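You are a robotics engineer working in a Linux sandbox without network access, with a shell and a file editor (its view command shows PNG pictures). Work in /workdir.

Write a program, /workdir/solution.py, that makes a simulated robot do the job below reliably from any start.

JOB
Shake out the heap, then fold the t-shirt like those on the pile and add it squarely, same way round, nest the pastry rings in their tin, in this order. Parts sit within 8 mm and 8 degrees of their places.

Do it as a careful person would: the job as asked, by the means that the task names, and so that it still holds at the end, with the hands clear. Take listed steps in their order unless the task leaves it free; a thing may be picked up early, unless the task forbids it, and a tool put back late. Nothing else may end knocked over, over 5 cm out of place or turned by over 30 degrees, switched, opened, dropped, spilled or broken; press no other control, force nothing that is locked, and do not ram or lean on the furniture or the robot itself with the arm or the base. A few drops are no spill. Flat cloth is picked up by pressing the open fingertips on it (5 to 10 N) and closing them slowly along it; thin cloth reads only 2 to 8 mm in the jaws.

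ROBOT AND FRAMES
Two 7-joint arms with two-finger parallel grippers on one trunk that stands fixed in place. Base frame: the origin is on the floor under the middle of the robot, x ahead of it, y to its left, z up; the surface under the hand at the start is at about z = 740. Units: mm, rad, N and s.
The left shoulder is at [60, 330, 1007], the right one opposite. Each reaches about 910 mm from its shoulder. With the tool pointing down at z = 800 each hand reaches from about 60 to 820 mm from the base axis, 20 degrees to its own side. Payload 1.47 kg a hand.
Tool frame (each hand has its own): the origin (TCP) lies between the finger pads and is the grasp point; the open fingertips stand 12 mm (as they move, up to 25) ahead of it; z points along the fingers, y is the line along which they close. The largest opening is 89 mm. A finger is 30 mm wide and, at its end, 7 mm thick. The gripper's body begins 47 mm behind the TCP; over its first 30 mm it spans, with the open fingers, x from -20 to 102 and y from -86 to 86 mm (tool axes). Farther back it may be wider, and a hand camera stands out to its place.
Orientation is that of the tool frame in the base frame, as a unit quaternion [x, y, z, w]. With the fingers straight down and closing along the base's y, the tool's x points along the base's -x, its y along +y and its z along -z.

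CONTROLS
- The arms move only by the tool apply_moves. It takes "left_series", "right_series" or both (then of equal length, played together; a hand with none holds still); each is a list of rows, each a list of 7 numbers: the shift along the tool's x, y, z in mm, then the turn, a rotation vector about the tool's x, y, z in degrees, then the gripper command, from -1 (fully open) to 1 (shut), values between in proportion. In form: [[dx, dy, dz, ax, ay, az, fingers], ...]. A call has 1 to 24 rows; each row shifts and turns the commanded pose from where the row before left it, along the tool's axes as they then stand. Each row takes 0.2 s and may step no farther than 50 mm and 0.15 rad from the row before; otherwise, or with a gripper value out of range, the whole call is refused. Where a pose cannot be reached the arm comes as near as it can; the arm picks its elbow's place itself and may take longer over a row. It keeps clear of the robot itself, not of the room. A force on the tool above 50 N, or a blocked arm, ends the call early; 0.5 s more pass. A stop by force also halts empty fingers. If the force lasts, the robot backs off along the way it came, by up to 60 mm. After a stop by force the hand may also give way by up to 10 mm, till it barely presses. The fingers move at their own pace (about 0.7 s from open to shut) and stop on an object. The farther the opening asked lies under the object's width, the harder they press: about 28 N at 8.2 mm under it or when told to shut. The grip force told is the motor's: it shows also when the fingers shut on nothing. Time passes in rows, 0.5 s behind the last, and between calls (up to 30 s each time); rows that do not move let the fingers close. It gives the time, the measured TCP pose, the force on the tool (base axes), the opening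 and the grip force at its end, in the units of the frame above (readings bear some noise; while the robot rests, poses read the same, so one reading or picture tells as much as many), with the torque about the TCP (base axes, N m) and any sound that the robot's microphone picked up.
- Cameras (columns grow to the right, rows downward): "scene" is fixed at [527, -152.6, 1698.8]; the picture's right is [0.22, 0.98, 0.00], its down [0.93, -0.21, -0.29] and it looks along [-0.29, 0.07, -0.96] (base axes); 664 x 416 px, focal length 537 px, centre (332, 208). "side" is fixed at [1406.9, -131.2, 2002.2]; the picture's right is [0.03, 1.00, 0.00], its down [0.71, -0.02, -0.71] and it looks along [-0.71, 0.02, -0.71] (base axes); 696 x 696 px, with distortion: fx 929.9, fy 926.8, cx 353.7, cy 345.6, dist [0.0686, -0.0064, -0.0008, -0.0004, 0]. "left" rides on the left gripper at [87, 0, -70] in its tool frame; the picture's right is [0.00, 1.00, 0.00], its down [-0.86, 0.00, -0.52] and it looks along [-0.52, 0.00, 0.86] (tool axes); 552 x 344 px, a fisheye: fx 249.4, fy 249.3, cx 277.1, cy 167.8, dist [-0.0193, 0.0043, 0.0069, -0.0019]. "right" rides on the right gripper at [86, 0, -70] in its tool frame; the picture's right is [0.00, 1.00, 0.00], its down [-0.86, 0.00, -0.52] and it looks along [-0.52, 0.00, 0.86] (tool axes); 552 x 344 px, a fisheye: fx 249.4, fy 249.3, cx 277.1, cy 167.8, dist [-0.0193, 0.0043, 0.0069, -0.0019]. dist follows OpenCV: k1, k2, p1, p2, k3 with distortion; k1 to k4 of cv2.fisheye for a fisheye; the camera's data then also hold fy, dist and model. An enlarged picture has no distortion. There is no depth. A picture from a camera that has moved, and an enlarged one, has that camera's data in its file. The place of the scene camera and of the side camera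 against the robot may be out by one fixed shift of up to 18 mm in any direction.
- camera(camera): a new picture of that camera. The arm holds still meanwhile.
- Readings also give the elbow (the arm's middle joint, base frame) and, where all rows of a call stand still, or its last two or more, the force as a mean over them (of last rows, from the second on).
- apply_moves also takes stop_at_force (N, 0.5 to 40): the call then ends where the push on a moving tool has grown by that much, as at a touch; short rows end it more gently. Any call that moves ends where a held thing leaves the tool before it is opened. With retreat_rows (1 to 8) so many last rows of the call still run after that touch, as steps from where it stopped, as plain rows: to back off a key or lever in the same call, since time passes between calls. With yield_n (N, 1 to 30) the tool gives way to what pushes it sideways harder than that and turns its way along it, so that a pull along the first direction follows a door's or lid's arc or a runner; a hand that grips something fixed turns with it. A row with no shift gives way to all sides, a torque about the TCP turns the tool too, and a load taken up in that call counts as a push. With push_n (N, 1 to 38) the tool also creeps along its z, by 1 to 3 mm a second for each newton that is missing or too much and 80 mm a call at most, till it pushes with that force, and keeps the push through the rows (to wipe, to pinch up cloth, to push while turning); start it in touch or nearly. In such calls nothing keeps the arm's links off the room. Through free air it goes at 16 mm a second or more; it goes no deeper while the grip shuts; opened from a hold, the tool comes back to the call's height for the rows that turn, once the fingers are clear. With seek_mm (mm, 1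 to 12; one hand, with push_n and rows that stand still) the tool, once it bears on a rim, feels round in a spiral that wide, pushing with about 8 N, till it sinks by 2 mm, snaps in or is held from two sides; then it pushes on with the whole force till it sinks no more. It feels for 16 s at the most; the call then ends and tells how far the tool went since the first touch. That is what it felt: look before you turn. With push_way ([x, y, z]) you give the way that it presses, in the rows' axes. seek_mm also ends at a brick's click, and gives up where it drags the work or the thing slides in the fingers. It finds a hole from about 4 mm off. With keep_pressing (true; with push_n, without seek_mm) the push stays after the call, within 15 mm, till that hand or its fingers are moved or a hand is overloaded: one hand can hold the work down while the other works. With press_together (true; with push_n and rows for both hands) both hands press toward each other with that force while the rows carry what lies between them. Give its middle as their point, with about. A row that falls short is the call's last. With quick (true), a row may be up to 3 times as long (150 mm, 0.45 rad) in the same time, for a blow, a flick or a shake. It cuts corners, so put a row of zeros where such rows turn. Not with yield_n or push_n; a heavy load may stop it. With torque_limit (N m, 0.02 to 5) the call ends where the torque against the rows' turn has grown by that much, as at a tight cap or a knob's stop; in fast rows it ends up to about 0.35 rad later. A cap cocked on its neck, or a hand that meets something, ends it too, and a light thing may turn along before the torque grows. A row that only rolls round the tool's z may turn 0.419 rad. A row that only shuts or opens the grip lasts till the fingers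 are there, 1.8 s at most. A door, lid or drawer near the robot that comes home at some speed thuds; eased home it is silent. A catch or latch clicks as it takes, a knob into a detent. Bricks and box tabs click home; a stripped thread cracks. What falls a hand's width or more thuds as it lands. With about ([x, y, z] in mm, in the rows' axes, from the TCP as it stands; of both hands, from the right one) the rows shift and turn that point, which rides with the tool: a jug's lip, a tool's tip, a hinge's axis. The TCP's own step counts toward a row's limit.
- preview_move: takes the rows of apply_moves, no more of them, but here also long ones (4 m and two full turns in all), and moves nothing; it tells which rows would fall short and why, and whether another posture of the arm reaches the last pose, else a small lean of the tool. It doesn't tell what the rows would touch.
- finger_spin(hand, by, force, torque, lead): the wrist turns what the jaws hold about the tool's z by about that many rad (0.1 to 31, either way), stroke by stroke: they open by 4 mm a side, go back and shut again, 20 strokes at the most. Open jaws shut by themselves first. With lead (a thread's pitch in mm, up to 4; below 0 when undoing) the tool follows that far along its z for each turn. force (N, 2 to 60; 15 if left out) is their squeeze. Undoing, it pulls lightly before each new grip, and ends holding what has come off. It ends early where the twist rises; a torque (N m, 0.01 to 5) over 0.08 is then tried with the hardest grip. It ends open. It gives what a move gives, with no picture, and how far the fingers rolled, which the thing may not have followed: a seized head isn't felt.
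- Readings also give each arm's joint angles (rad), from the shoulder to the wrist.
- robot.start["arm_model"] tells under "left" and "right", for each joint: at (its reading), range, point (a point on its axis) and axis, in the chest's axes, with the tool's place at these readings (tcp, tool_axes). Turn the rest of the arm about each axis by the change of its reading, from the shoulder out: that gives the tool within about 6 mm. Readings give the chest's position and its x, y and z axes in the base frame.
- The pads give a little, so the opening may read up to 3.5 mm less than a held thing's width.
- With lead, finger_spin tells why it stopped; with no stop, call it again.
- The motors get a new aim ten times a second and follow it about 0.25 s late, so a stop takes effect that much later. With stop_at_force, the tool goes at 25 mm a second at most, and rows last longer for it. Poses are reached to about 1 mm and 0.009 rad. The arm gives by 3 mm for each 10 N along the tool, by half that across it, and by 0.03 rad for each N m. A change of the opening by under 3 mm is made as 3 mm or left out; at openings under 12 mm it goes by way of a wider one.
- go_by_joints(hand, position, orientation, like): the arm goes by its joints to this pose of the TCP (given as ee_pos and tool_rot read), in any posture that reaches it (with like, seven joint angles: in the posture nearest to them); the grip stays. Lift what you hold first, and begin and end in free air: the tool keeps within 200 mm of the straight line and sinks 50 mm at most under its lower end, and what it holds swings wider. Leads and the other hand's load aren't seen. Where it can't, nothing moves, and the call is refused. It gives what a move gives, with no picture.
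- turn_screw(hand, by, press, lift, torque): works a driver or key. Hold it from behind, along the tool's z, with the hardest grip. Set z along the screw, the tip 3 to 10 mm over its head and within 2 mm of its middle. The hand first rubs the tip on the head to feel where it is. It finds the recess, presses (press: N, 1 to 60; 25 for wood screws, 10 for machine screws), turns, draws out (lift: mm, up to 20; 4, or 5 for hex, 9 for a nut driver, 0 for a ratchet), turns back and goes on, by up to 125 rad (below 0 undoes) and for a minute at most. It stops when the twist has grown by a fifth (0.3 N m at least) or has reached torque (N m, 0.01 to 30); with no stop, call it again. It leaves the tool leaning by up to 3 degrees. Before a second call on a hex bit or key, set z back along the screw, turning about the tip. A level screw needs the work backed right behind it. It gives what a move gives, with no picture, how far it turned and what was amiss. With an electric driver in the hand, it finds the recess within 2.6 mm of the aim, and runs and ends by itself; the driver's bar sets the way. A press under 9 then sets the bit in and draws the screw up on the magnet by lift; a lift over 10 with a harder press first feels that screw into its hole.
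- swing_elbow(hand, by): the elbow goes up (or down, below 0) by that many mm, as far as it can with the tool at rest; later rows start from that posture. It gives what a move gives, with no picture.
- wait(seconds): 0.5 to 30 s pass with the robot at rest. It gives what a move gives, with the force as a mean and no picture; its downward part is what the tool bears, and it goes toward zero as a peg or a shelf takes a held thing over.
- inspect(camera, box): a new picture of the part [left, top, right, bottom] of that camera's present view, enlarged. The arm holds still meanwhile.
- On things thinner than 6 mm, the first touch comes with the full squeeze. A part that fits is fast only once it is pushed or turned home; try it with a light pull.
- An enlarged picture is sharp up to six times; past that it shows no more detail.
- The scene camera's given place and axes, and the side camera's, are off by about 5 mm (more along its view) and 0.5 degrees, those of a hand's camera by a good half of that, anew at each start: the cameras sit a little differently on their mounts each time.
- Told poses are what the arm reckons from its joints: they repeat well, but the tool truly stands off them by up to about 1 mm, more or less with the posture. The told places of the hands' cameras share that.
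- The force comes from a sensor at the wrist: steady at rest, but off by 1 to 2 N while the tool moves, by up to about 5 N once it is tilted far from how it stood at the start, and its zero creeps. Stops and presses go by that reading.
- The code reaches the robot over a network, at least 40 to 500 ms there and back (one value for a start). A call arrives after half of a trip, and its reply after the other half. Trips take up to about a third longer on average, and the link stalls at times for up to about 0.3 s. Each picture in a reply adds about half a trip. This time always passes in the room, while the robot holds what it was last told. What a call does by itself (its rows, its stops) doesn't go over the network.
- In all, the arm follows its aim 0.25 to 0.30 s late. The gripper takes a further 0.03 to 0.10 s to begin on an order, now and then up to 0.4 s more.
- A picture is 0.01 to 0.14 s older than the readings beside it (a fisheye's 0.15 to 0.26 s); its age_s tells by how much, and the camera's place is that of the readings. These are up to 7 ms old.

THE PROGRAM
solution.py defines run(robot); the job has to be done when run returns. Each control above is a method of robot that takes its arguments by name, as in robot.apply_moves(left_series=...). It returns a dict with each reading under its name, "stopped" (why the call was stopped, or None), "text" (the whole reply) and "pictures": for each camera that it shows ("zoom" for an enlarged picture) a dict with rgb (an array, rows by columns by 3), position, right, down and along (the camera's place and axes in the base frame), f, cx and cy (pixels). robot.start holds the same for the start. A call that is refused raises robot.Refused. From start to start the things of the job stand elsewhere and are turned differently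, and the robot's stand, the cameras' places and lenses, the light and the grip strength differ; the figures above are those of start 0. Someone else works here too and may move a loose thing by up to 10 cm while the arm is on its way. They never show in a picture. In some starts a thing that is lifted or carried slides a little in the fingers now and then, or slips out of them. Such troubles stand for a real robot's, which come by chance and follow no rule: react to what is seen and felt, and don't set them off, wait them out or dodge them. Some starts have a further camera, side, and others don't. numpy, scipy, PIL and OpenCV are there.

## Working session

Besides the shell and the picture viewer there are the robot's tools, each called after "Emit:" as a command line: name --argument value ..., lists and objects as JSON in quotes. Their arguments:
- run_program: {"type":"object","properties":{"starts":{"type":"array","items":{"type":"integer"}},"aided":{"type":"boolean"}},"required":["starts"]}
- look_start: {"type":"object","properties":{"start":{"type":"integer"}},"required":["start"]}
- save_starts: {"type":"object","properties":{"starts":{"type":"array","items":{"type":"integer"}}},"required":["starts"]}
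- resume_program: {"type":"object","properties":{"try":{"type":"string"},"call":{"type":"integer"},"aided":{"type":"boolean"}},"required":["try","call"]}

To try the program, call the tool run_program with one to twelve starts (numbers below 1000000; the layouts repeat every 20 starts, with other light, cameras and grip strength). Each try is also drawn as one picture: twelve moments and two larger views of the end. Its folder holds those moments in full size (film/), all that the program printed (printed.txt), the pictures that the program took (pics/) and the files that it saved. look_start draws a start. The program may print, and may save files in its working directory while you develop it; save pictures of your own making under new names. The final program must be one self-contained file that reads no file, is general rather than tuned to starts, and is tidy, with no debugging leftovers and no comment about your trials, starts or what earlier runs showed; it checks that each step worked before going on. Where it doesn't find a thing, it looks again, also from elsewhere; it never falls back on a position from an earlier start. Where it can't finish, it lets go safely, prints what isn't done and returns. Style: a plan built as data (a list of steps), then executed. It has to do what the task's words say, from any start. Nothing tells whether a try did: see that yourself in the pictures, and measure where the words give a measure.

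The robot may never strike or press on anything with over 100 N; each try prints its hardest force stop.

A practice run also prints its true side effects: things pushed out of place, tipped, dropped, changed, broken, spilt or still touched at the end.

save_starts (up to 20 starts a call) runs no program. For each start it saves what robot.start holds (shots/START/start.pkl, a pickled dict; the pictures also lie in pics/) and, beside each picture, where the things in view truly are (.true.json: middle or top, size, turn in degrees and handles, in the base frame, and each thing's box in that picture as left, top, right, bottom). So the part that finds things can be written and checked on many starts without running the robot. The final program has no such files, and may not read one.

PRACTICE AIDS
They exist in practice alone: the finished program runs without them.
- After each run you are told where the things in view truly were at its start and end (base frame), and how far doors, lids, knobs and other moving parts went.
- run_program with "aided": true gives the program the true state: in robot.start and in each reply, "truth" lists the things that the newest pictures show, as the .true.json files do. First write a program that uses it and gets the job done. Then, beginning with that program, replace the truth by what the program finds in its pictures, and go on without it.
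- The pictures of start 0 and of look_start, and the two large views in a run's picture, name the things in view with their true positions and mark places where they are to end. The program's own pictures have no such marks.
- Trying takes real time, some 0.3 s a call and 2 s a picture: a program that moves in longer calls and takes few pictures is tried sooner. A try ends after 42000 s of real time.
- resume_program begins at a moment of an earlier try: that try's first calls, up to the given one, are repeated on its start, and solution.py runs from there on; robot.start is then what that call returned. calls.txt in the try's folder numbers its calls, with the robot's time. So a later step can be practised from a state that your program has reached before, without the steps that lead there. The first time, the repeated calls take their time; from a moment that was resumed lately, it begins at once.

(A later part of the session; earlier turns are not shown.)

View /workdir/viz/st19.png

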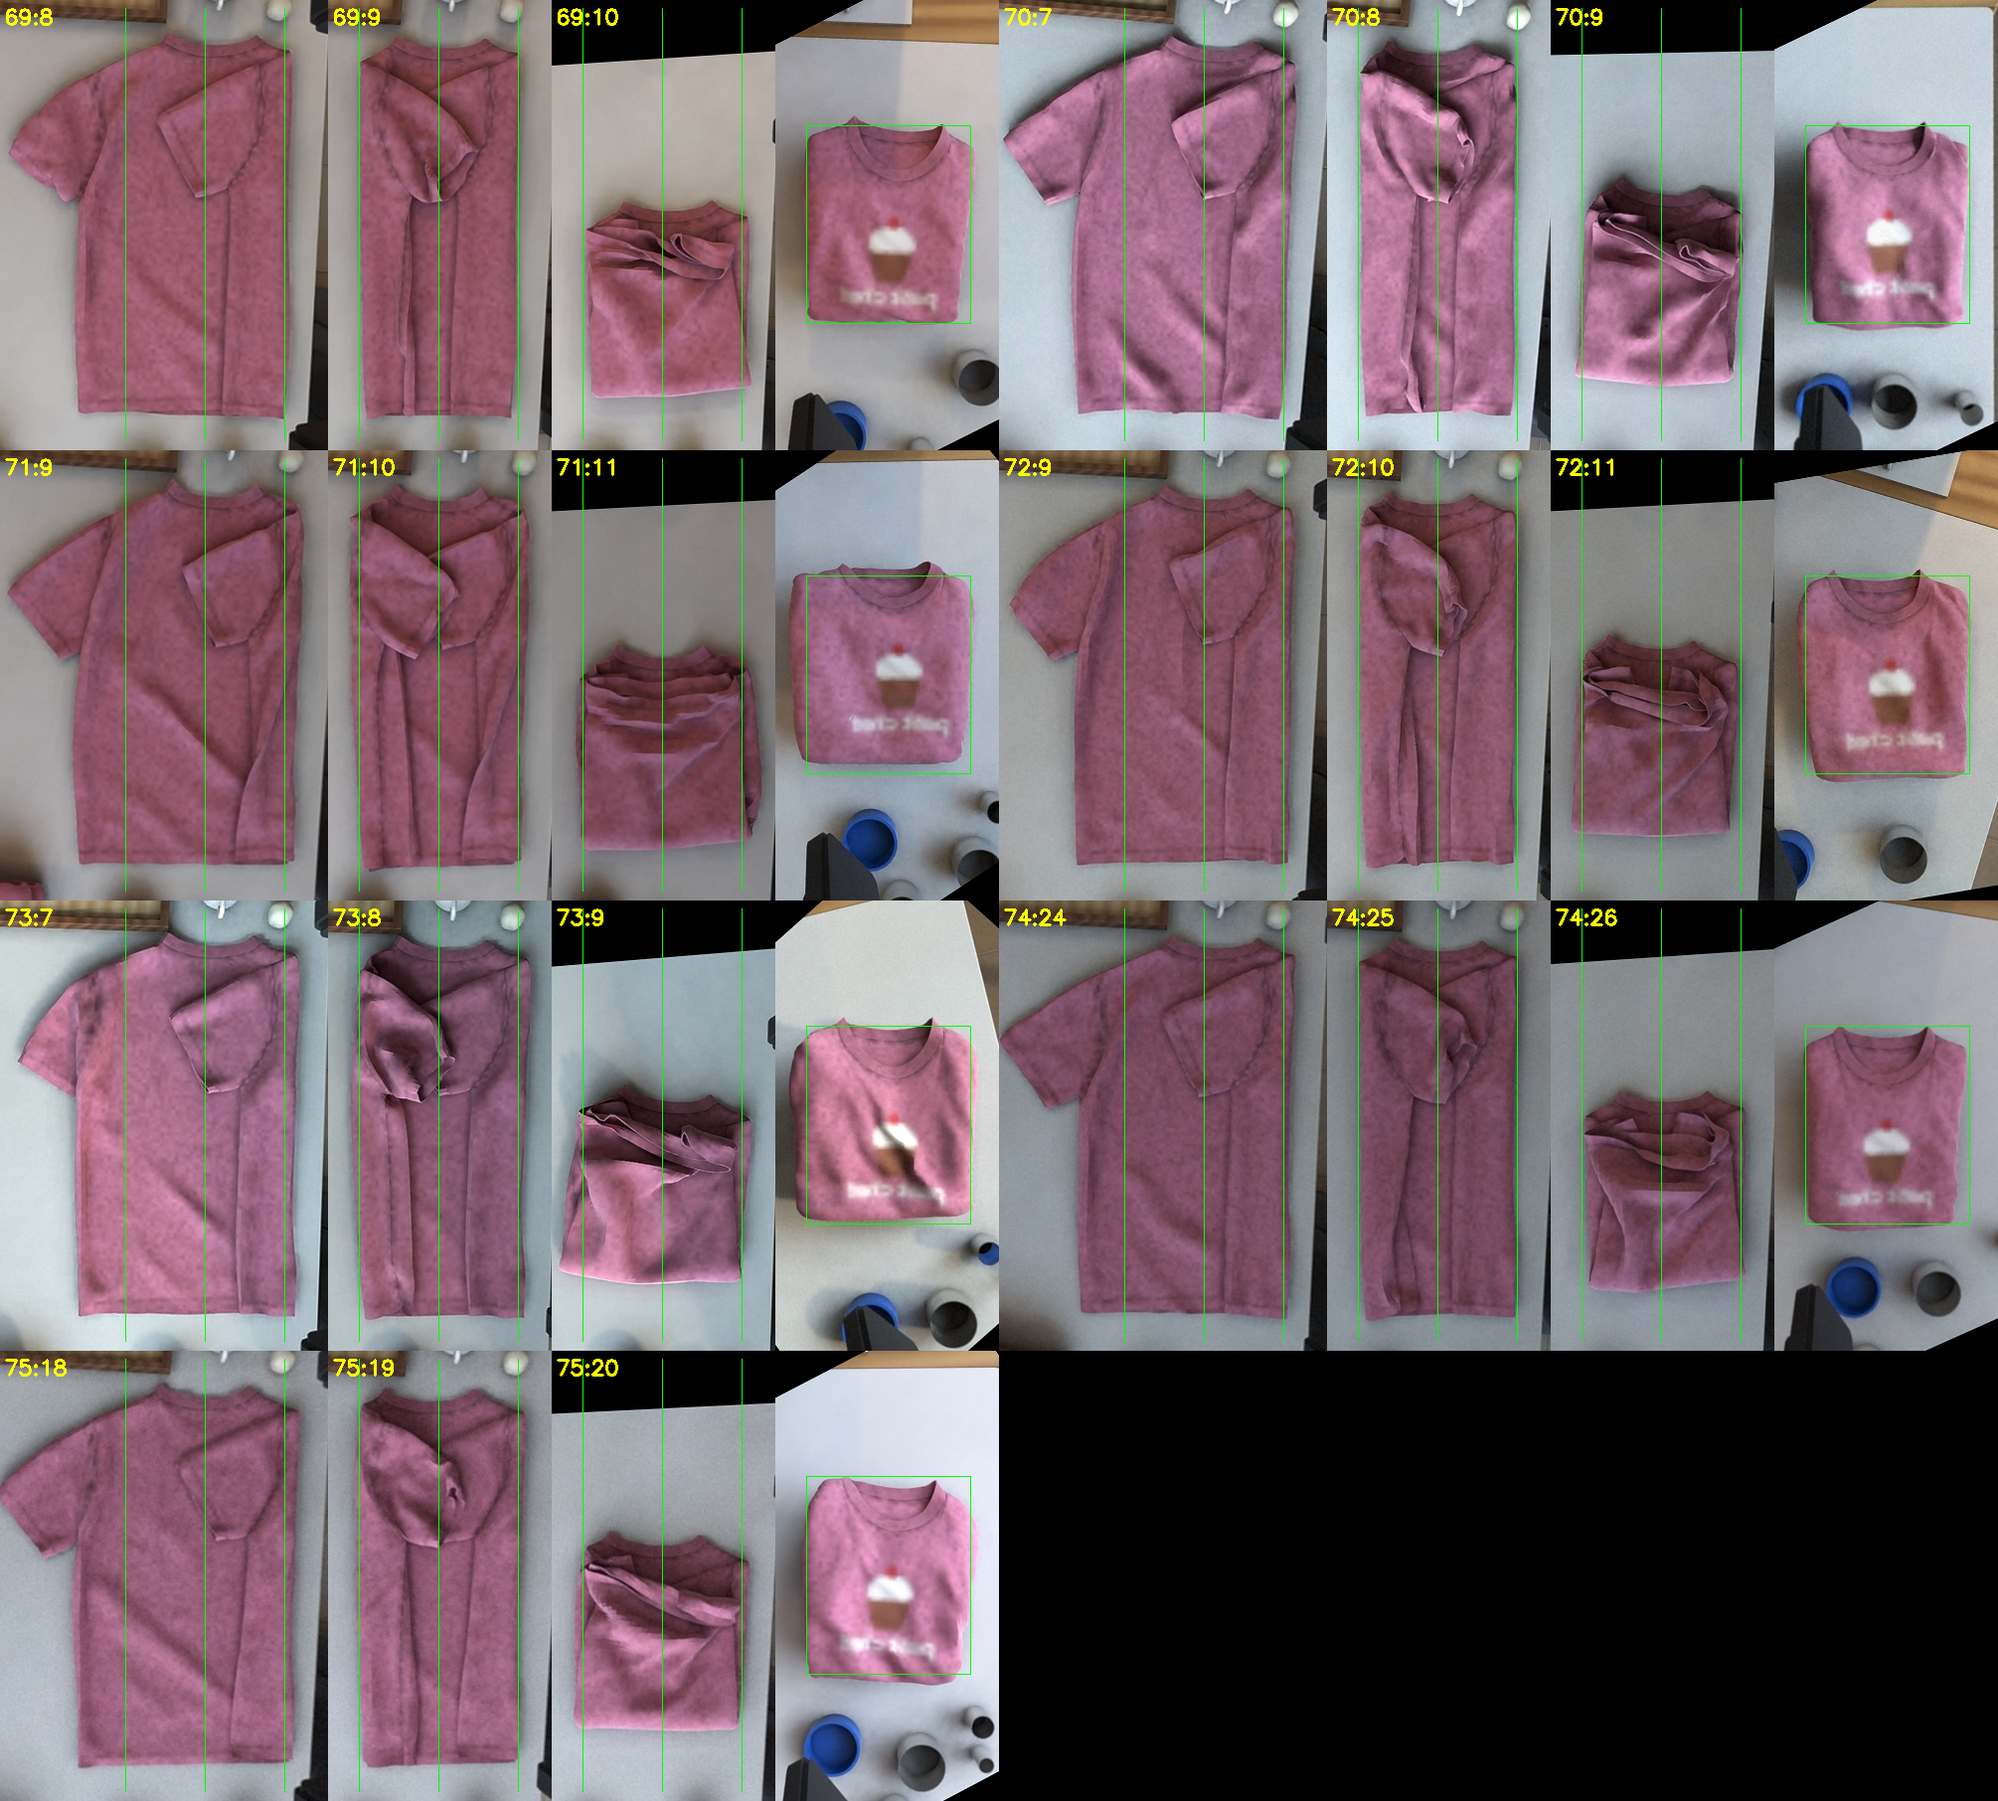

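```bash
cd /workdir; ls; cmp sol.py solution.py && echo same; wc -l src/*.py; ls runs | tail -30
```

```text
__pycache__
build.sh
coll.py
core.py
corn.py
dev.py
devlog.py
devwrap.py
dry.py
dryr.py
exp004.py
exp007.py
exp008.py
exp009.py
exp014.py
fake.py
half.py
kin.py
lib.py
lyingset.py
mont.py
packet.py
pics
pinches.py
ringtest.py
runs
rv.py
shots
sol.py
solution.py
spread.py
src
src_011
src_012
src_017
src_018
src_019
start0
strips.py
unaided.py
viz
wrap010k.py
wrap011.py
wrap012.py
wrap013.py
wrap015.py
wrap016.py
wrap017.py
wrap018.py
same
  260 src/a_motion.py
  247 src/b_vision.py
  441 src/c_shirt.py
  233 src/d_rings.py
   61 src/z_plan.py
 1242 total
016_start46
016_start47
016_start48
016_start49
016_start50
016_start51
017_start52
017_start53
017_start54
017_start55
017_start56
017_start57
017_start58
017_start59
017_start60
017_start61
018_start62
018_start63
018_start64
018_start65
018_start66
018_start67
018_start68
019_start69
019_start70
019_start71
019_start72
019_start73
019_start74
019_start75
```

```bash
cd /workdir; cat src/c_shirt.py
```

```text
class Stopped(Exception):
    """A move or a grip did not come off."""


Grip = namedtuple('Grip', 'xy spin inward tip', defaults=[(0., 0.)])


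def shaking(places, way):
    return [{**{hand: to(place + k * np.array(way, float)) for hand, place in places.items()}, 'step': 140}
            for k in (1, -1, 1, -1, 0)]


class Job:
    """The robot and what it has seen so far."""

    def __init__(self, robot):
        self.arms = Arms(robot)
        self.pile = self.pile_size = self.model = self.cloth = self.shirt = self.folded = self.away_from = None
        self.span, self.face_up, self.on_pile = 0., False, False
        self.tin = self.socket = self.side_error = self.depth_error = None
        self.rings, self.mistaken, self.nested, self.overviews = {}, {}, [], []

    def go(self, *legs, **options):
        """Moves, and says so if the hands did not get there."""
        if not self.arms.move(*legs, **options):
            raise Stopped(self.arms.read['stopped'] or 'a pose is out of reach')

    def park(self):
        """Brings the hands up and out of each other's way, one after the other."""
        for hand in HANDS:
            place = self.arms.place(hand)
            if place[2] < 880:
                self.arms.move({hand: to(at(place, 900), lean=(0, 0))}, step=BRISK)
        for hand in HANDS:
            if not self.holds(hand) and (not self.arms.move({hand: PARKED[hand]}, step=FAST) or self.arms.askew(hand)):
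                self.arms.take_posture(hand, PARKED[hand])

    def picture_from(self, hand, goal, first=()):
        if not self.arms.move(*first, {hand: goal}, step=FAST):
            self.park()
            self.arms.move({hand: goal}, step=FAST)
        if self.arms.askew(hand) or length(self.arms.place(hand) - goal[:3]) > 18:
            self.arms.take_posture(hand, goal)
        return self.arms.call('inspect', camera=hand, box=[147, 3, 407, 263])['pictures']['zoom']

    def look_at_cloth(self, hand=RIGHT, first=(), over=(450, -350), height=560, z=TABLE + 4):
        for xy, height in ((over, height), ((380, -280), 600), ((500, -400), 600)):
            view = TopView(self.picture_from(hand, viewpoint(xy, height, 0. if hand == RIGHT else -55.), first), z)
            found = view.patches(view.hidden_by(self.pile.corners(self.pile_size + 22), PILE_TOP))
            if found:
                self.cloth = found[0]
                return self.cloth
            first = ()
        raise Stopped('the t-shirt is not to be seen')

    def let_go_and_look(self, hands, stroke=(0., 0.), **where):
        """Opens the hands, takes them away and looks at the cloth."""
        away = {LEFT: PARKED[LEFT], RIGHT: to([450, -420, 1000])}
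        return self.look_at_cloth(first=self.letting_go(hands, stroke=stroke) + [{hand: away[hand] for hand in hands}], **where)

    def view_of_pile(self, xy, height, z, first=()):
        return TopView(self.picture_from(LEFT, viewpoint(xy, height, outward(LEFT, xy)), first), z)

    def look_at_pile(self, over, height):
        """Finds the pile: the patch that shows its print and fills its rectangle."""
        for shift in ((0, 0), (60, -60), (-60, 60)):
            for patch in self.view_of_pile(np.add(over, shift), height, PILE_TOP - 10).patches():
                frame, size = patch.box()
                if patch.face_up and patch.area > .83 * size.prod() and abs(size - FOLDED).max() < 32:
                    self.pile, self.pile_size, self.model = frame, size, patch
                    return
        raise Stopped('the pile is not to be seen')

    def clear_of_pile(self, margin):
        """The y that leaves this margin to the right of the pile."""
        return self.pile.corners(self.pile_size)[:, 1].min() - margin

    def holds(self, *hands):
        return all(.7 < self.arms.opening(hand) < 26 and self.arms.pose[hand][6] < 1 for hand in hands)

    def check_hold(self, *hands):
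        if not self.holds(*hands):
            raise Stopped('the cloth slipped out')

    def tip(self, hand):
        return self.arms.place(hand) + TIP * self.arms.frame(hand).apply(UP)

    def tips_apart(self):
        return length(self.tip(LEFT) - self.tip(RIGHT))

    def pinch(self, grips, gap, hover):
        """Presses the open fingertips on the cloth and closes them along it."""
        arms, over, down = self.arms, {}, {}
        for hand, (xy, spin, _, tip) in grips.items():
            needed = lean_needed(hand, at(xy, TABLE + TIP))
            lean = np.clip(1.1 * needed / (unit(spin) @ unit(outward(hand, xy))), -40, 40) if needed else 0.
            height = max(hover, 22. * (xy[1] < AREA_Y[0] + 25)) + 15 * abs(np.sin(np.radians(lean)))
            over[hand] = fingertips(at(xy, TABLE + height + 45), spin, lean * unit(spin) + tip, gap)
            down[hand] = fingertips(at(xy, TABLE + height), spin, lean * unit(spin) + tip)
        self.go(over, {**down, 'step': 35}, step=FAST)
        start = {hand: arms.pose[hand][:3].copy() for hand in grips}
        wait = 6 + int(max(start[hand][2] - TABLE - TIP - 8 for hand in grips) / 3.2)
        legs = [{**{hand: to() for hand in grips}, 'rows': int(np.clip(wait, 6, 10))}]
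        for n, narrower in enumerate([*np.arange(gap - 5, 11, -5.), 0, 0, 0]):
            legs.append({hand: to(start[hand] + at(unit(grip.spin), 0) * 1.4 * (1 - n % 2), gap=narrower)
                         for hand, grip in grips.items()})
        arms.move(*legs, push_n=8)

    def pick_up(self, grips, gap, hover=8.):
        """Pinches until each hand has cloth; a hand that missed tries again farther in."""
        for attempt in range(3):
            self.pinch(grips, gap + 6 * attempt, hover)
            grips = {hand: grip._replace(xy=grip.xy + 6 * grip.inward) for hand, grip in grips.items() if not self.holds(hand)}
            if not grips:
                return
            self.go({hand: to(self.arms.place(hand) + 30 * UP, gap=gap) for hand in grips})
        raise Stopped('the fingers closed on nothing')

    def free_points(self, hand):
        """The cloth that this hand can pinch without touching anything else."""
        points = self.cloth.points
        free = ((points[:, 0] > AREA_X[0]) & (points[:, 0] < AREA_X[1]) & (points[:, 1] > AREA_Y[0] - 15)
                & (points[:, 1] < AREA_Y[1]) & (np.linalg.norm(points - SHOULDER[hand][:2], axis=1) < 825)
                & (np.linalg.norm(points - SHOULDER[hand][:2], axis=1) > 215))
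        if not free.any():
            raise Stopped('the cloth lies out of reach')
        return points[free]

    def farthest(self, hand, origin):
        points = self.free_points(hand)
        return points[np.argmax(np.linalg.norm(points - origin, axis=1))]

    def pick_corners(self, corners):
        grips = {}
        for hand, corner in corners.items():
            points = self.free_points(hand)
            corner = points[np.argmin(np.linalg.norm(points - corner, axis=1))]
            inward, out = self.cloth.inward(corner), outward(hand, corner)
            spin = out if lean_needed(hand, at(corner, TABLE + TIP)) else wrap(bearing(inward), out, 180)
            grips[hand] = Grip(corner + CORNER_INSET * inward, spin, inward)
        self.pick_up(grips, CORNER_GAP, 12)

    def pick_up_end(self, frame, grip):
        """Takes the folded shirt by the two corners at the end away from its collar.

        Returns their middle, their span, and how far the left hand's corner lies ahead of the middle."""
        end = self.cloth.ends(frame, 0, 40)[0]
        left, right = (self.cloth.flank(frame, side, end + np.arange(20, 51, 10)).mean() for side in (1, -1))
        span, spin, lean, grips = max(left + right - 38, CLOSEST_SPAN), frame.heading + 90, grip.lean * frame.ahead, {}
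        for hand in HANDS:
            out = (left - right - SIDE[hand] * span) / 2
            edge = self.cloth.ends(frame, out + 8 * SIDE[hand], 12)[0]
            grips[hand] = Grip(frame.world(edge + grip.inset, out), spin, frame.ahead, lean)

        def beside(hand, shift):
            return fingertips(at(grips[hand].xy + shift, 890), spin, lean, grip.gap)
        self.go({LEFT: beside(LEFT, (-20, 220))}, step=FAST)
        self.arms.take_posture(RIGHT, beside(RIGHT, (0, -30)))
        self.pick_up({RIGHT: grips[RIGHT]}, grip.gap, 14 + grip.lean / 2)
        self.go({RIGHT: fingertips(self.tip(RIGHT) + 9 * UP, spin, lean - SPLAY * frame.left)}, {LEFT: beside(LEFT, (-20, 70)), 'step': BRISK})
        self.pick_up({LEFT: grips[LEFT]}, grip.gap, 14 + grip.lean / 2)
        left, right = (self.tip(hand)[:2] for hand in HANDS)
        return (left + right) / 2, (right - left) @ frame.left + 3, (left - right) @ frame.ahead / 2

    def letting_go(self, hands, gap=32, stroke=(0., 0.)):
        """The legs that open these hands, stroke flat what they held, and lift them."""
        pose, stroke = self.arms.pose, at(stroke, 1.5)
        return [{**{hand: to(pose[hand][:3] + UP * 1.5, gap=gap) for hand in hands}, 'rows': 3},
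                {**{hand: to(pose[hand][:3] + stroke, lean=pose[hand][4:6] + stroke[:2] / 4.7) for hand in hands}, 'step': 20},
                {**{hand: to(pose[hand][:3] + stroke + 70 * UP) for hand in hands}, 'step': 35}]

    def hang_and_lay(self, span, spins, hang, ends, start_y, widen=0.):
        """Lifts the shirt in both hands, shakes it, and lays it toward the robot till the hands are at `ends`.

        `hang` is how far it hangs under them; `widen` is added to their span if the cloth is still slack."""
        def row(x, z):
            return {hand: np.array([x, start_y + SIDE[hand] * span / 2, z]) for hand in HANDS}
        start_x, start_z = ends[LEFT][0] + hang + 32, TABLE + TIP + hang - 4
        top = row(520, max(start_z + 50, 1220))
        now = {hand: self.arms.place(hand) for hand in HANDS}
        lifted = max(900., *(p[2] for p in now.values()))
        middle, was = at(sum(now.values()) / 2, 0), now[LEFT] - now[RIGHT]
        half_turned = at(unit((90 + wrap(bearing(was), 90)) / 2), 0) * min(span, length(was)) / 2
        halfway = {hand: (middle + at(sum(top.values()) / 2, 0)) / 2 + SIDE[hand] * half_turned + 1060 * UP for hand in HANDS}
        self.go({hand: to(at(.7 * now[hand] + .3 * halfway[hand], lifted)) for hand in HANDS}, {hand: to(halfway[hand]) for hand in HANDS},
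                {hand: to(top[hand], spin, (0, 0)) for hand, spin in zip(HANDS, spins)}, *shaking(top, (45, 0, 0)),
                {**{hand: to(p) for hand, p in row(start_x, start_z).items()}, 'step': 60}, step=BRISK)
        self.check_hold(*HANDS)
        if self.arms.read['right_wrist_force'][1] - self.arms.read['left_wrist_force'][1] < 1.6:
            span = min(WIDEST_SPAN, span + widen)
        self.go({LEFT: to(ends[LEFT]), RIGHT: to([ends[RIGHT][0], ends[LEFT][1] - span + 3, ends[RIGHT][1]])})
        self.check_hold(*HANDS)


def survey(job):
    job.arms.take_posture(RIGHT, viewpoint((450, -350), 560, 0.))
    job.arms.take_posture(LEFT, viewpoint((560, 0), 520, outward(LEFT, (560, 0))))
    job.look_at_pile((560, 0), 520)


def shake_heap(job):
    """Grabs the shirt from above, as a heap or off the pile where it did not lie neatly, shakes it and drops it."""
    if job.on_pile:
        middle, clear, top, sweep = job.pile.origin, 1175., [420, -270, 1175.], [380, -255, 1140]
        job.go({LEFT: to([320, 180, 1050], -20, (0, 0))}, {RIGHT: to(at(middle, 950), 0, (0, 0))}, step=FAST)
        job.pick_up({RIGHT: Grip(middle, outward(RIGHT, middle), np.zeros(2))}, 44, PILE_TOP - TABLE + 24)
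        job.on_pile = False
    else:
        middle = job.look_at_cloth(first=[{LEFT: PARKED[LEFT]}], z=TABLE + 50).points.mean(0)
        clear, top, sweep = 980., [400, -250, 1150.], [340, -200, 1080]
        for height in (93, 60, 35):
            job.go({RIGHT: to(at(middle, TABLE + 160), 0, (0, 0), FULL_GAP)}, {RIGHT: to(at(middle, TABLE + height)), 'step': 35},
                   {RIGHT: to(gap=0)}, {RIGHT: to(), 'rows': 3}, step=FAST)
            if job.holds(RIGHT):
                break
        else:
            raise Stopped('the fingers closed on nothing')
    job.away_from = np.array([440., -470.])
    job.go({RIGHT: to(at(middle, clear))}, {RIGHT: to(top, 0)}, *shaking({RIGHT: np.array(top)}, (0, 0, 50)),
           {RIGHT: to(sweep), 'step': 45}, {RIGHT: to(at(job.away_from, 775)), 'step': 48}, step=BRISK)


def take_a_corner(job):
    """Takes the part of the shirt that lies farthest from where it was last held, which is one of its corners."""
    if any(job.holds(hand) for hand in HANDS) and job.away_from is None:
        return
    cloth = job.look_at_cloth(first=job.letting_go(HANDS, 50) + [{LEFT: PARKED[LEFT]}])
    corner = job.farthest(RIGHT, cloth.points.mean(0) if job.away_from is None else job.away_from)
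    job.away_from = None
    hand = LEFT if length(corner - SHOULDER[LEFT][:2]) < 825 else RIGHT
    job.go({OTHER[hand]: PARKED[OTHER[hand]]}, step=FAST)
    job.pick_corners({hand: corner})


def take_the_far_corner(job):
    """Hangs the shirt from the hand that holds it and draws it over the table; the free hand takes the end that trails."""
    holder = LEFT if job.holds(LEFT) else RIGHT
    free = OTHER[holder]
    top, start, end = {LEFT: ([480, -290, 1320.], [545, -355, 1265], [250, -150, 930]),
                       RIGHT: ([480, -330, 1320.], [560, -215, 1265], [260, -500, 900])}[holder]
    if length(job.arms.place(free) - PARKED[free][:3]) > 30:
        job.go(*job.letting_go([free]), {free: PARKED[free]}, step=FAST)
    place = job.arms.place(holder)
    job.go({holder: to(at(place, max(place[2], 900)))}, {holder: to(top, PARKED[holder][3], (0, 0))},
           *shaking({holder: np.array(top)}, (0, 0, 45)), {holder: to(start), 'step': 40}, {holder: to(end), 'step': 48}, step=BRISK)
    job.look_at_cloth(free, over=(490, -390) if free == RIGHT else (440, -240))
    job.pick_corners({free: job.farthest(free, end[:2])})
    job.span = min(WIDEST_SPAN, job.tips_apart() + 35)


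def spread_till_the_hem_shows(job):
    """Lays the shirt out from both hands, one of them taking the corner that hung lowest, till its hem lies open."""
    kept = 0
    for _ in range(6):
        job.hang_and_lay(job.span, (-55, 0), 355, {LEFT: (252, -150, 778), RIGHT: (262, 778)}, min(-330, -165 - job.span / 2), 22)
        left, right = (job.tip(hand)[:2] for hand in HANDS)
        cloth = job.let_go_and_look([RIGHT])
        job.shirt = shirt = Outline(cloth)
        if shirt.shows('hem', 1, -1) and (shirt.shows('side', 1) or shirt.shows('side', -1)):
            if shirt.heads(-90) and cloth.area > 95e3 and length(shirt.place(HEM_CORNER, -1) - left) < 60:
                return
            if shirt.heads(180) and cloth.area > 70e3 or shirt.heads(0) and cloth.area > 100e3:
                job.go(*job.letting_go([LEFT]), {LEFT: to([330, -90, 900])}, step=FAST)
                return
        points = job.free_points(RIGHT)
        lowest, kept = points[np.argmax(points @ unit(bearing(left - right) - 90))], kept + 1
        nearer_left = length(lowest - left) < length(lowest - right) + 10
        if (nearer_left or cloth.area < 55e3 or kept > 3) and length(lowest - SHOULDER[LEFT][:2]) < 830:
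            job.go(*job.letting_go([LEFT]), {LEFT: to([330, -90, 900])}, step=FAST)
            job.pick_corners({LEFT: lowest, RIGHT: cloth.corner(right, -90)})
            kept = 0
        else:
            job.pick_corners({RIGHT: lowest})
        job.span = min(WIDEST_SPAN, job.tips_apart() + 28)
        if kept > 3:
            break
    job.go(*job.letting_go([LEFT]), {LEFT: PARKED[LEFT]}, step=FAST)
    raise Stopped('the hem does not show')


def lay_by_hem(job):
    """Takes the hem by its corners and lays the shirt out, collar ahead."""
    frame = job.shirt.frame
    corners = [job.cloth.corner(job.shirt.place(HEM_CORNER, side), frame.heading + 135 * side) for side in (1, -1)]
    left, right = sorted(corners, key=lambda xy: xy @ unit(-45))
    across, grips = (left - right) / length(left - right), {}
    turn = wrap(90 - bearing(across))
    for hand, corner in zip(HANDS, (left, right)):
        if not job.holds(hand):
            spin = wrap(frame.heading + 90, outward(hand, corner) - 45 - turn / 2, 180)
            grips[hand] = Grip(corner + 11 * frame.ahead - 19 * SIDE[hand] * across, spin, frame.ahead)
    job.pick_up(grips, 32)
    span = job.tips_apart() + 16
    job.hang_and_lay(span, [wrap(90, job.arms.pose[hand][3] + turn, 180) for hand in HANDS], 425,
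                     {LEFT: (280, span / 2 - 328, 770), RIGHT: (280, 770)}, min(-335, job.clear_of_pile(170)), 10)
    cloth = job.let_go_and_look(HANDS, stroke=(-28., 0.))
    job.shirt, job.face_up = Outline(cloth, 0., 21.), cloth.face_up


def lay_flat(job):
    """A shirt that lies short or narrow has creases at its hem, and is laid out once more."""
    for allowance in (8, 14, 20):
        lay_by_hem(job)
        cloth, shirt = job.cloth, job.shirt
        shown = max(sum(shirt.shows(part, side) for side in (1, -1)) for part in ('hem', 'side'))
        if cloth.area < 110e3 or not shown:
            break
        width = np.median(sum(cloth.flank(shirt.frame, side, (20, 40, 60)) for side in (1, -1)))
        if shown == 2 and width > 2 * HEM_CORNER[1] - 7 - allowance and np.ptp(cloth.ends(shirt.frame, 0, 75)) > NECK_CORNER[0] - allowance:
            return
    job.away_from = job.shirt.place(HEM_CORNER, 1)
    raise Stopped('the t-shirt does not lie flat')


def flip_by_fold_line(job):
    """Lifts the shirt along the line of its left fold and lays it over, across the table, that side folded on top."""
    cloth, frame = job.cloth, job.shirt.frame
    local = frame.local(cloth.points)
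    local = local[(local[:, 1] > -10) & (local[:, 1] < 110)]
    at_hem = np.median(cloth.flank(frame, 1, np.arange(50, 130, 10))) - HEM_FLAP
    at_neck = np.clip(local[np.argmax(local @ [1, .25]), 1], 25, 70) + PAST_NECK
    ends = {LEFT: frame.world(cloth.ends(frame, at_hem)[0] + 21, at_hem),
            RIGHT: frame.world(cloth.ends(frame, at_neck, 3)[1] - 26, at_neck)}
    heading = bearing(ends[RIGHT] - ends[LEFT])
    job.go({LEFT: to(at(ends[LEFT] + [0, 110], 850), heading, (0, 0)), RIGHT: to(at(ends[RIGHT], 900), heading, (0, 0))}, step=FAST)
    job.pick_up({hand: Grip(xy, heading, SIDE[hand] * frame.ahead) for hand, xy in ends.items()}, FOLD_GAP)
    span = job.tips_apart() + 8
    job.hang_and_lay(span, (-90, -90), 335, {LEFT: (260, -176, 772), RIGHT: (274, 772)}, min(-178, job.clear_of_pile(8)) - span / 2)
    cloth = job.let_go_and_look(HANDS, over=(420, -360), height=520)
    job.shirt, job.face_up = Outline(cloth, -86., 15.), cloth.face_up or not job.face_up


def near_fold(job):
    """How far the folded edge lies from the shirt's middle, at the hem and at the shoulder."""
    stations = np.arange(40., 371., 10.)
    slope, offset = straight_line(stations, job.cloth.flank(job.shirt.frame, -1, stations))
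    return offset + slope * np.array([20., 380.])


def fold_first_side(job):
    """Each flip turns the shirt over and smooths its free side; the one that leaves it face down is the fold."""
    for flips in range(1, 5):
        flip_by_fold_line(job)
        shirt = job.shirt
        if job.cloth.area < 88e3 or np.ptp(job.cloth.ends(shirt.frame, 0, 75)) < 390:
            break
        if not job.face_up:
            at_hem, at_shoulder = near_fold(job)
            at_hem += np.median(job.cloth.flank(shirt.frame, 1, np.arange(20, 91, 10)))
            smooth = all(shirt.shows(part, 1) for part in ('hem', 'side', 'shoulder'))
            if smooth and abs(at_hem + HEM_FLAP - 2 * HEM_CORNER[1]) < 28 and abs(at_shoulder - NEAR_SHOULDER) < 17:
                return
            if flips > 2:
                break
    job.away_from = job.shirt.place(HEM_CORNER, -1)
    raise Stopped('the first fold does not lie right')


def fold_second_side(job):
    """Turns the far side over, by its hem corner and its sleeve."""
    cloth, frame = job.cloth, job.shirt.frame
    near = near_fold(job)
    hem = frame.local(cloth.corner(job.shirt.place(HEM_CORNER, 1), frame.heading + 135))
    sleeve = frame.local(cloth.corner(job.shirt.place(SLEEVE_TIP, 1), frame.heading + 75))
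    lines = min(HEM_WIDTH - near[0], hem[1] - 64), FAR_SHOULDER
    starts = {LEFT: hem + [20, -11], RIGHT: sleeve + [-6, -21]}
    job.go({LEFT: to(at(frame.world(*starts[LEFT]) + [-40, 60], 900), frame.heading, (0, 0))}, step=FAST)
    job.pick_up({hand: Grip(frame.world(*p), frame.heading, -frame.left) for hand, p in starts.items()}, 32)
    legs = [{} for _ in range(9)]
    for hand, (along, out) in starts.items():
        flap = out - np.interp(along, (20, 380), lines)
        for n, leg in enumerate(legs, 1):
            share = n / len(legs)
            xy = frame.world(along, out - (flap - FOLD_SLACK[hand] / 2) * (1 - np.cos(np.pi * share)))
            height = TABLE + 4 + 14 * share + FOLD_RISE * (flap - FOLD_SLACK[hand] / 2) * np.sin(np.pi * share)
            leg[hand] = fingertips(at(xy, height), frame.heading, share * (30 if hand == LEFT else 8) * frame.left)
    job.go(*legs)
    job.check_hold(*HANDS)
    cloth = job.let_go_and_look(HANDS, -24 * frame.left, over=frame.world(215, 0) + [40, 0], height=470, z=TABLE + 9)
    job.folded, widths = cloth.centre_line(frame, cloth.ends(frame, 0, 40)[0] + np.arange(20., 371., 10.))
    if not (150 < np.median(widths) < 205 and np.sort(widths)[-3] < 214):
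        raise Stopped('the second fold does not lie right')


def fold_and_collar(job):
    """How far along the folded shirt's frame its two ends lie."""
    return job.cloth.ends(job.folded, 0, 40)[0], job.cloth.ends(job.folded, 0, 75)[1]


def fold_in_half(job):
    """Draws the shirt to the left by its hem, within reach of both hands, and turns the hem over onto the chest."""
    frame, (hem, collar) = job.folded, fold_and_collar(job)
    middle, span, lead = job.pick_up_end(frame, HEM_GRIP)
    free = collar - frame.local(middle)[0] - HEM_GRIP.gap / 2
    fold, flap = hem + 8, free - FOLDED[0] - FOLD_LOSS

    def hands(ahead, left, height, lead, leans):
        return abreast(at(frame.world(fold + ahead, left), TABLE + height), frame.heading, span, lead, leans, (0., SPLAY))
    drag = [hands(ahead, left, height, at(lead * frame.ahead, 0), (lean, 6))
            for ahead, left, height, lean in ((-5, 0, 60, 15), (FOLDED[0] - free + DRAG_SAG, DRAG_DRIFT, DRAG_HEIGHT, 30))]
    arc = [hands(flap * along, DRAG_DRIFT * up, 22 + (flap - 28) * up, -(lead + LEFT_LAG * along) * at(along * frame.ahead, up),
                 (30, -.28 * angle)) for angle in range(0, 91, 15) for up, along in [unit(angle)]]
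    job.go(*drag, *arc, step=36)
    job.check_hold(*HANDS)
    cloth = job.let_go_and_look(HANDS, 24 * frame.ahead, over=frame.world(fold + 115, 0) + [30, 0], height=430, z=TABLE + 12)
    if abs(cloth.box()[1] - FOLDED).max() > 32:
        raise Stopped('the hem does not lie on the chest')
    job.folded, _ = cloth.centre_line(frame, fold_and_collar(job)[0] + np.arange(30., 181., 6.))


def add_to_pile(job):
    """Lifts the folded shirt by the corners of its fold, turns it, and lays it on the pile from the collar on."""
    job.look_at_pile(job.pile.origin, 420)
    pile, frame, size = Frame(job.pile.world(*AIM[:2]), job.pile.heading + AIM[2]), job.folded, np.ptp(fold_and_collar(job))
    middle, span, lead = job.pick_up_end(frame, FOLD_GRIP)
    hang, end, back = size - BITE, BITE - size / 2, wrap(pile.heading + 180, frame.heading - 90)
    lifted, far = middle + 30 * frame.ahead, pile.world(end + hang + OVERSHOOT, 0)

    def hands(xy, z, heading, leans, toward_collar=-UP):
        return abreast(at(xy, z), heading, span, SQUARING * lead * toward_collar, leans, CARRY_SPLAYS)
    carry = [hands(lifted + share ** 1.3 * (far - lifted), PILE_TOP + hang + 30, np.interp(share, (0, .75), (frame.heading, back)),
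                   (np.interp(share, (0, .6, 1), (30, 0, -22)), -22 * share)) for share in np.linspace(0, 1, 9)]
    job.go(abreast(at(lifted, TABLE + 90), frame.heading, span, at(lead * frame.ahead, 0), (25, 10), (0., SPLAY)), *carry, step=40)
    job.check_hold(*HANDS)
    job.go(hands(far, PILE_TOP + hang - 8, back, (-22, -22)),
           hands(pile.world(end, 0), PILE_TOP + END_HEIGHT, back, (-END_LEAN, -END_LEAN), at(pile.ahead, 0)), step=28)
    job.on_pile = True
    job.go(*job.letting_go(HANDS, 28, -32 * pile.ahead), {RIGHT: PARKED[RIGHT]}, step=FAST)


def check_pile(job):
    """The print has to lie like that of the shirt under it, the collar in the middle, and no edge may stand out."""
    pile, view = job.pile, job.view_of_pile(job.pile.origin, 420, PILE_TOP + 10)
    for patch in view.patches():
        if patch.face_up and length(patch.points.mean(0) - pile.origin) < 60:
            chest, share = patch.print_like(job.model, pile)
            ahead, left = pile.local(chest.world(FOLDED[0] / 2 - 15, 0)) - [FOLDED[0] / 2 - 15, 0]
            overhang = (np.percentile(abs(pile.local(patch.points)), 99.7, axis=0) - FOLDED / 2).max()
            if share > .45 and abs(chest.heading - pile.heading) < 8 and abs(ahead - 8) < 24 and abs(left) < 23 and overhang < 16:
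                return
    raise Stopped('the t-shirt does not lie squarely on the pile')
```

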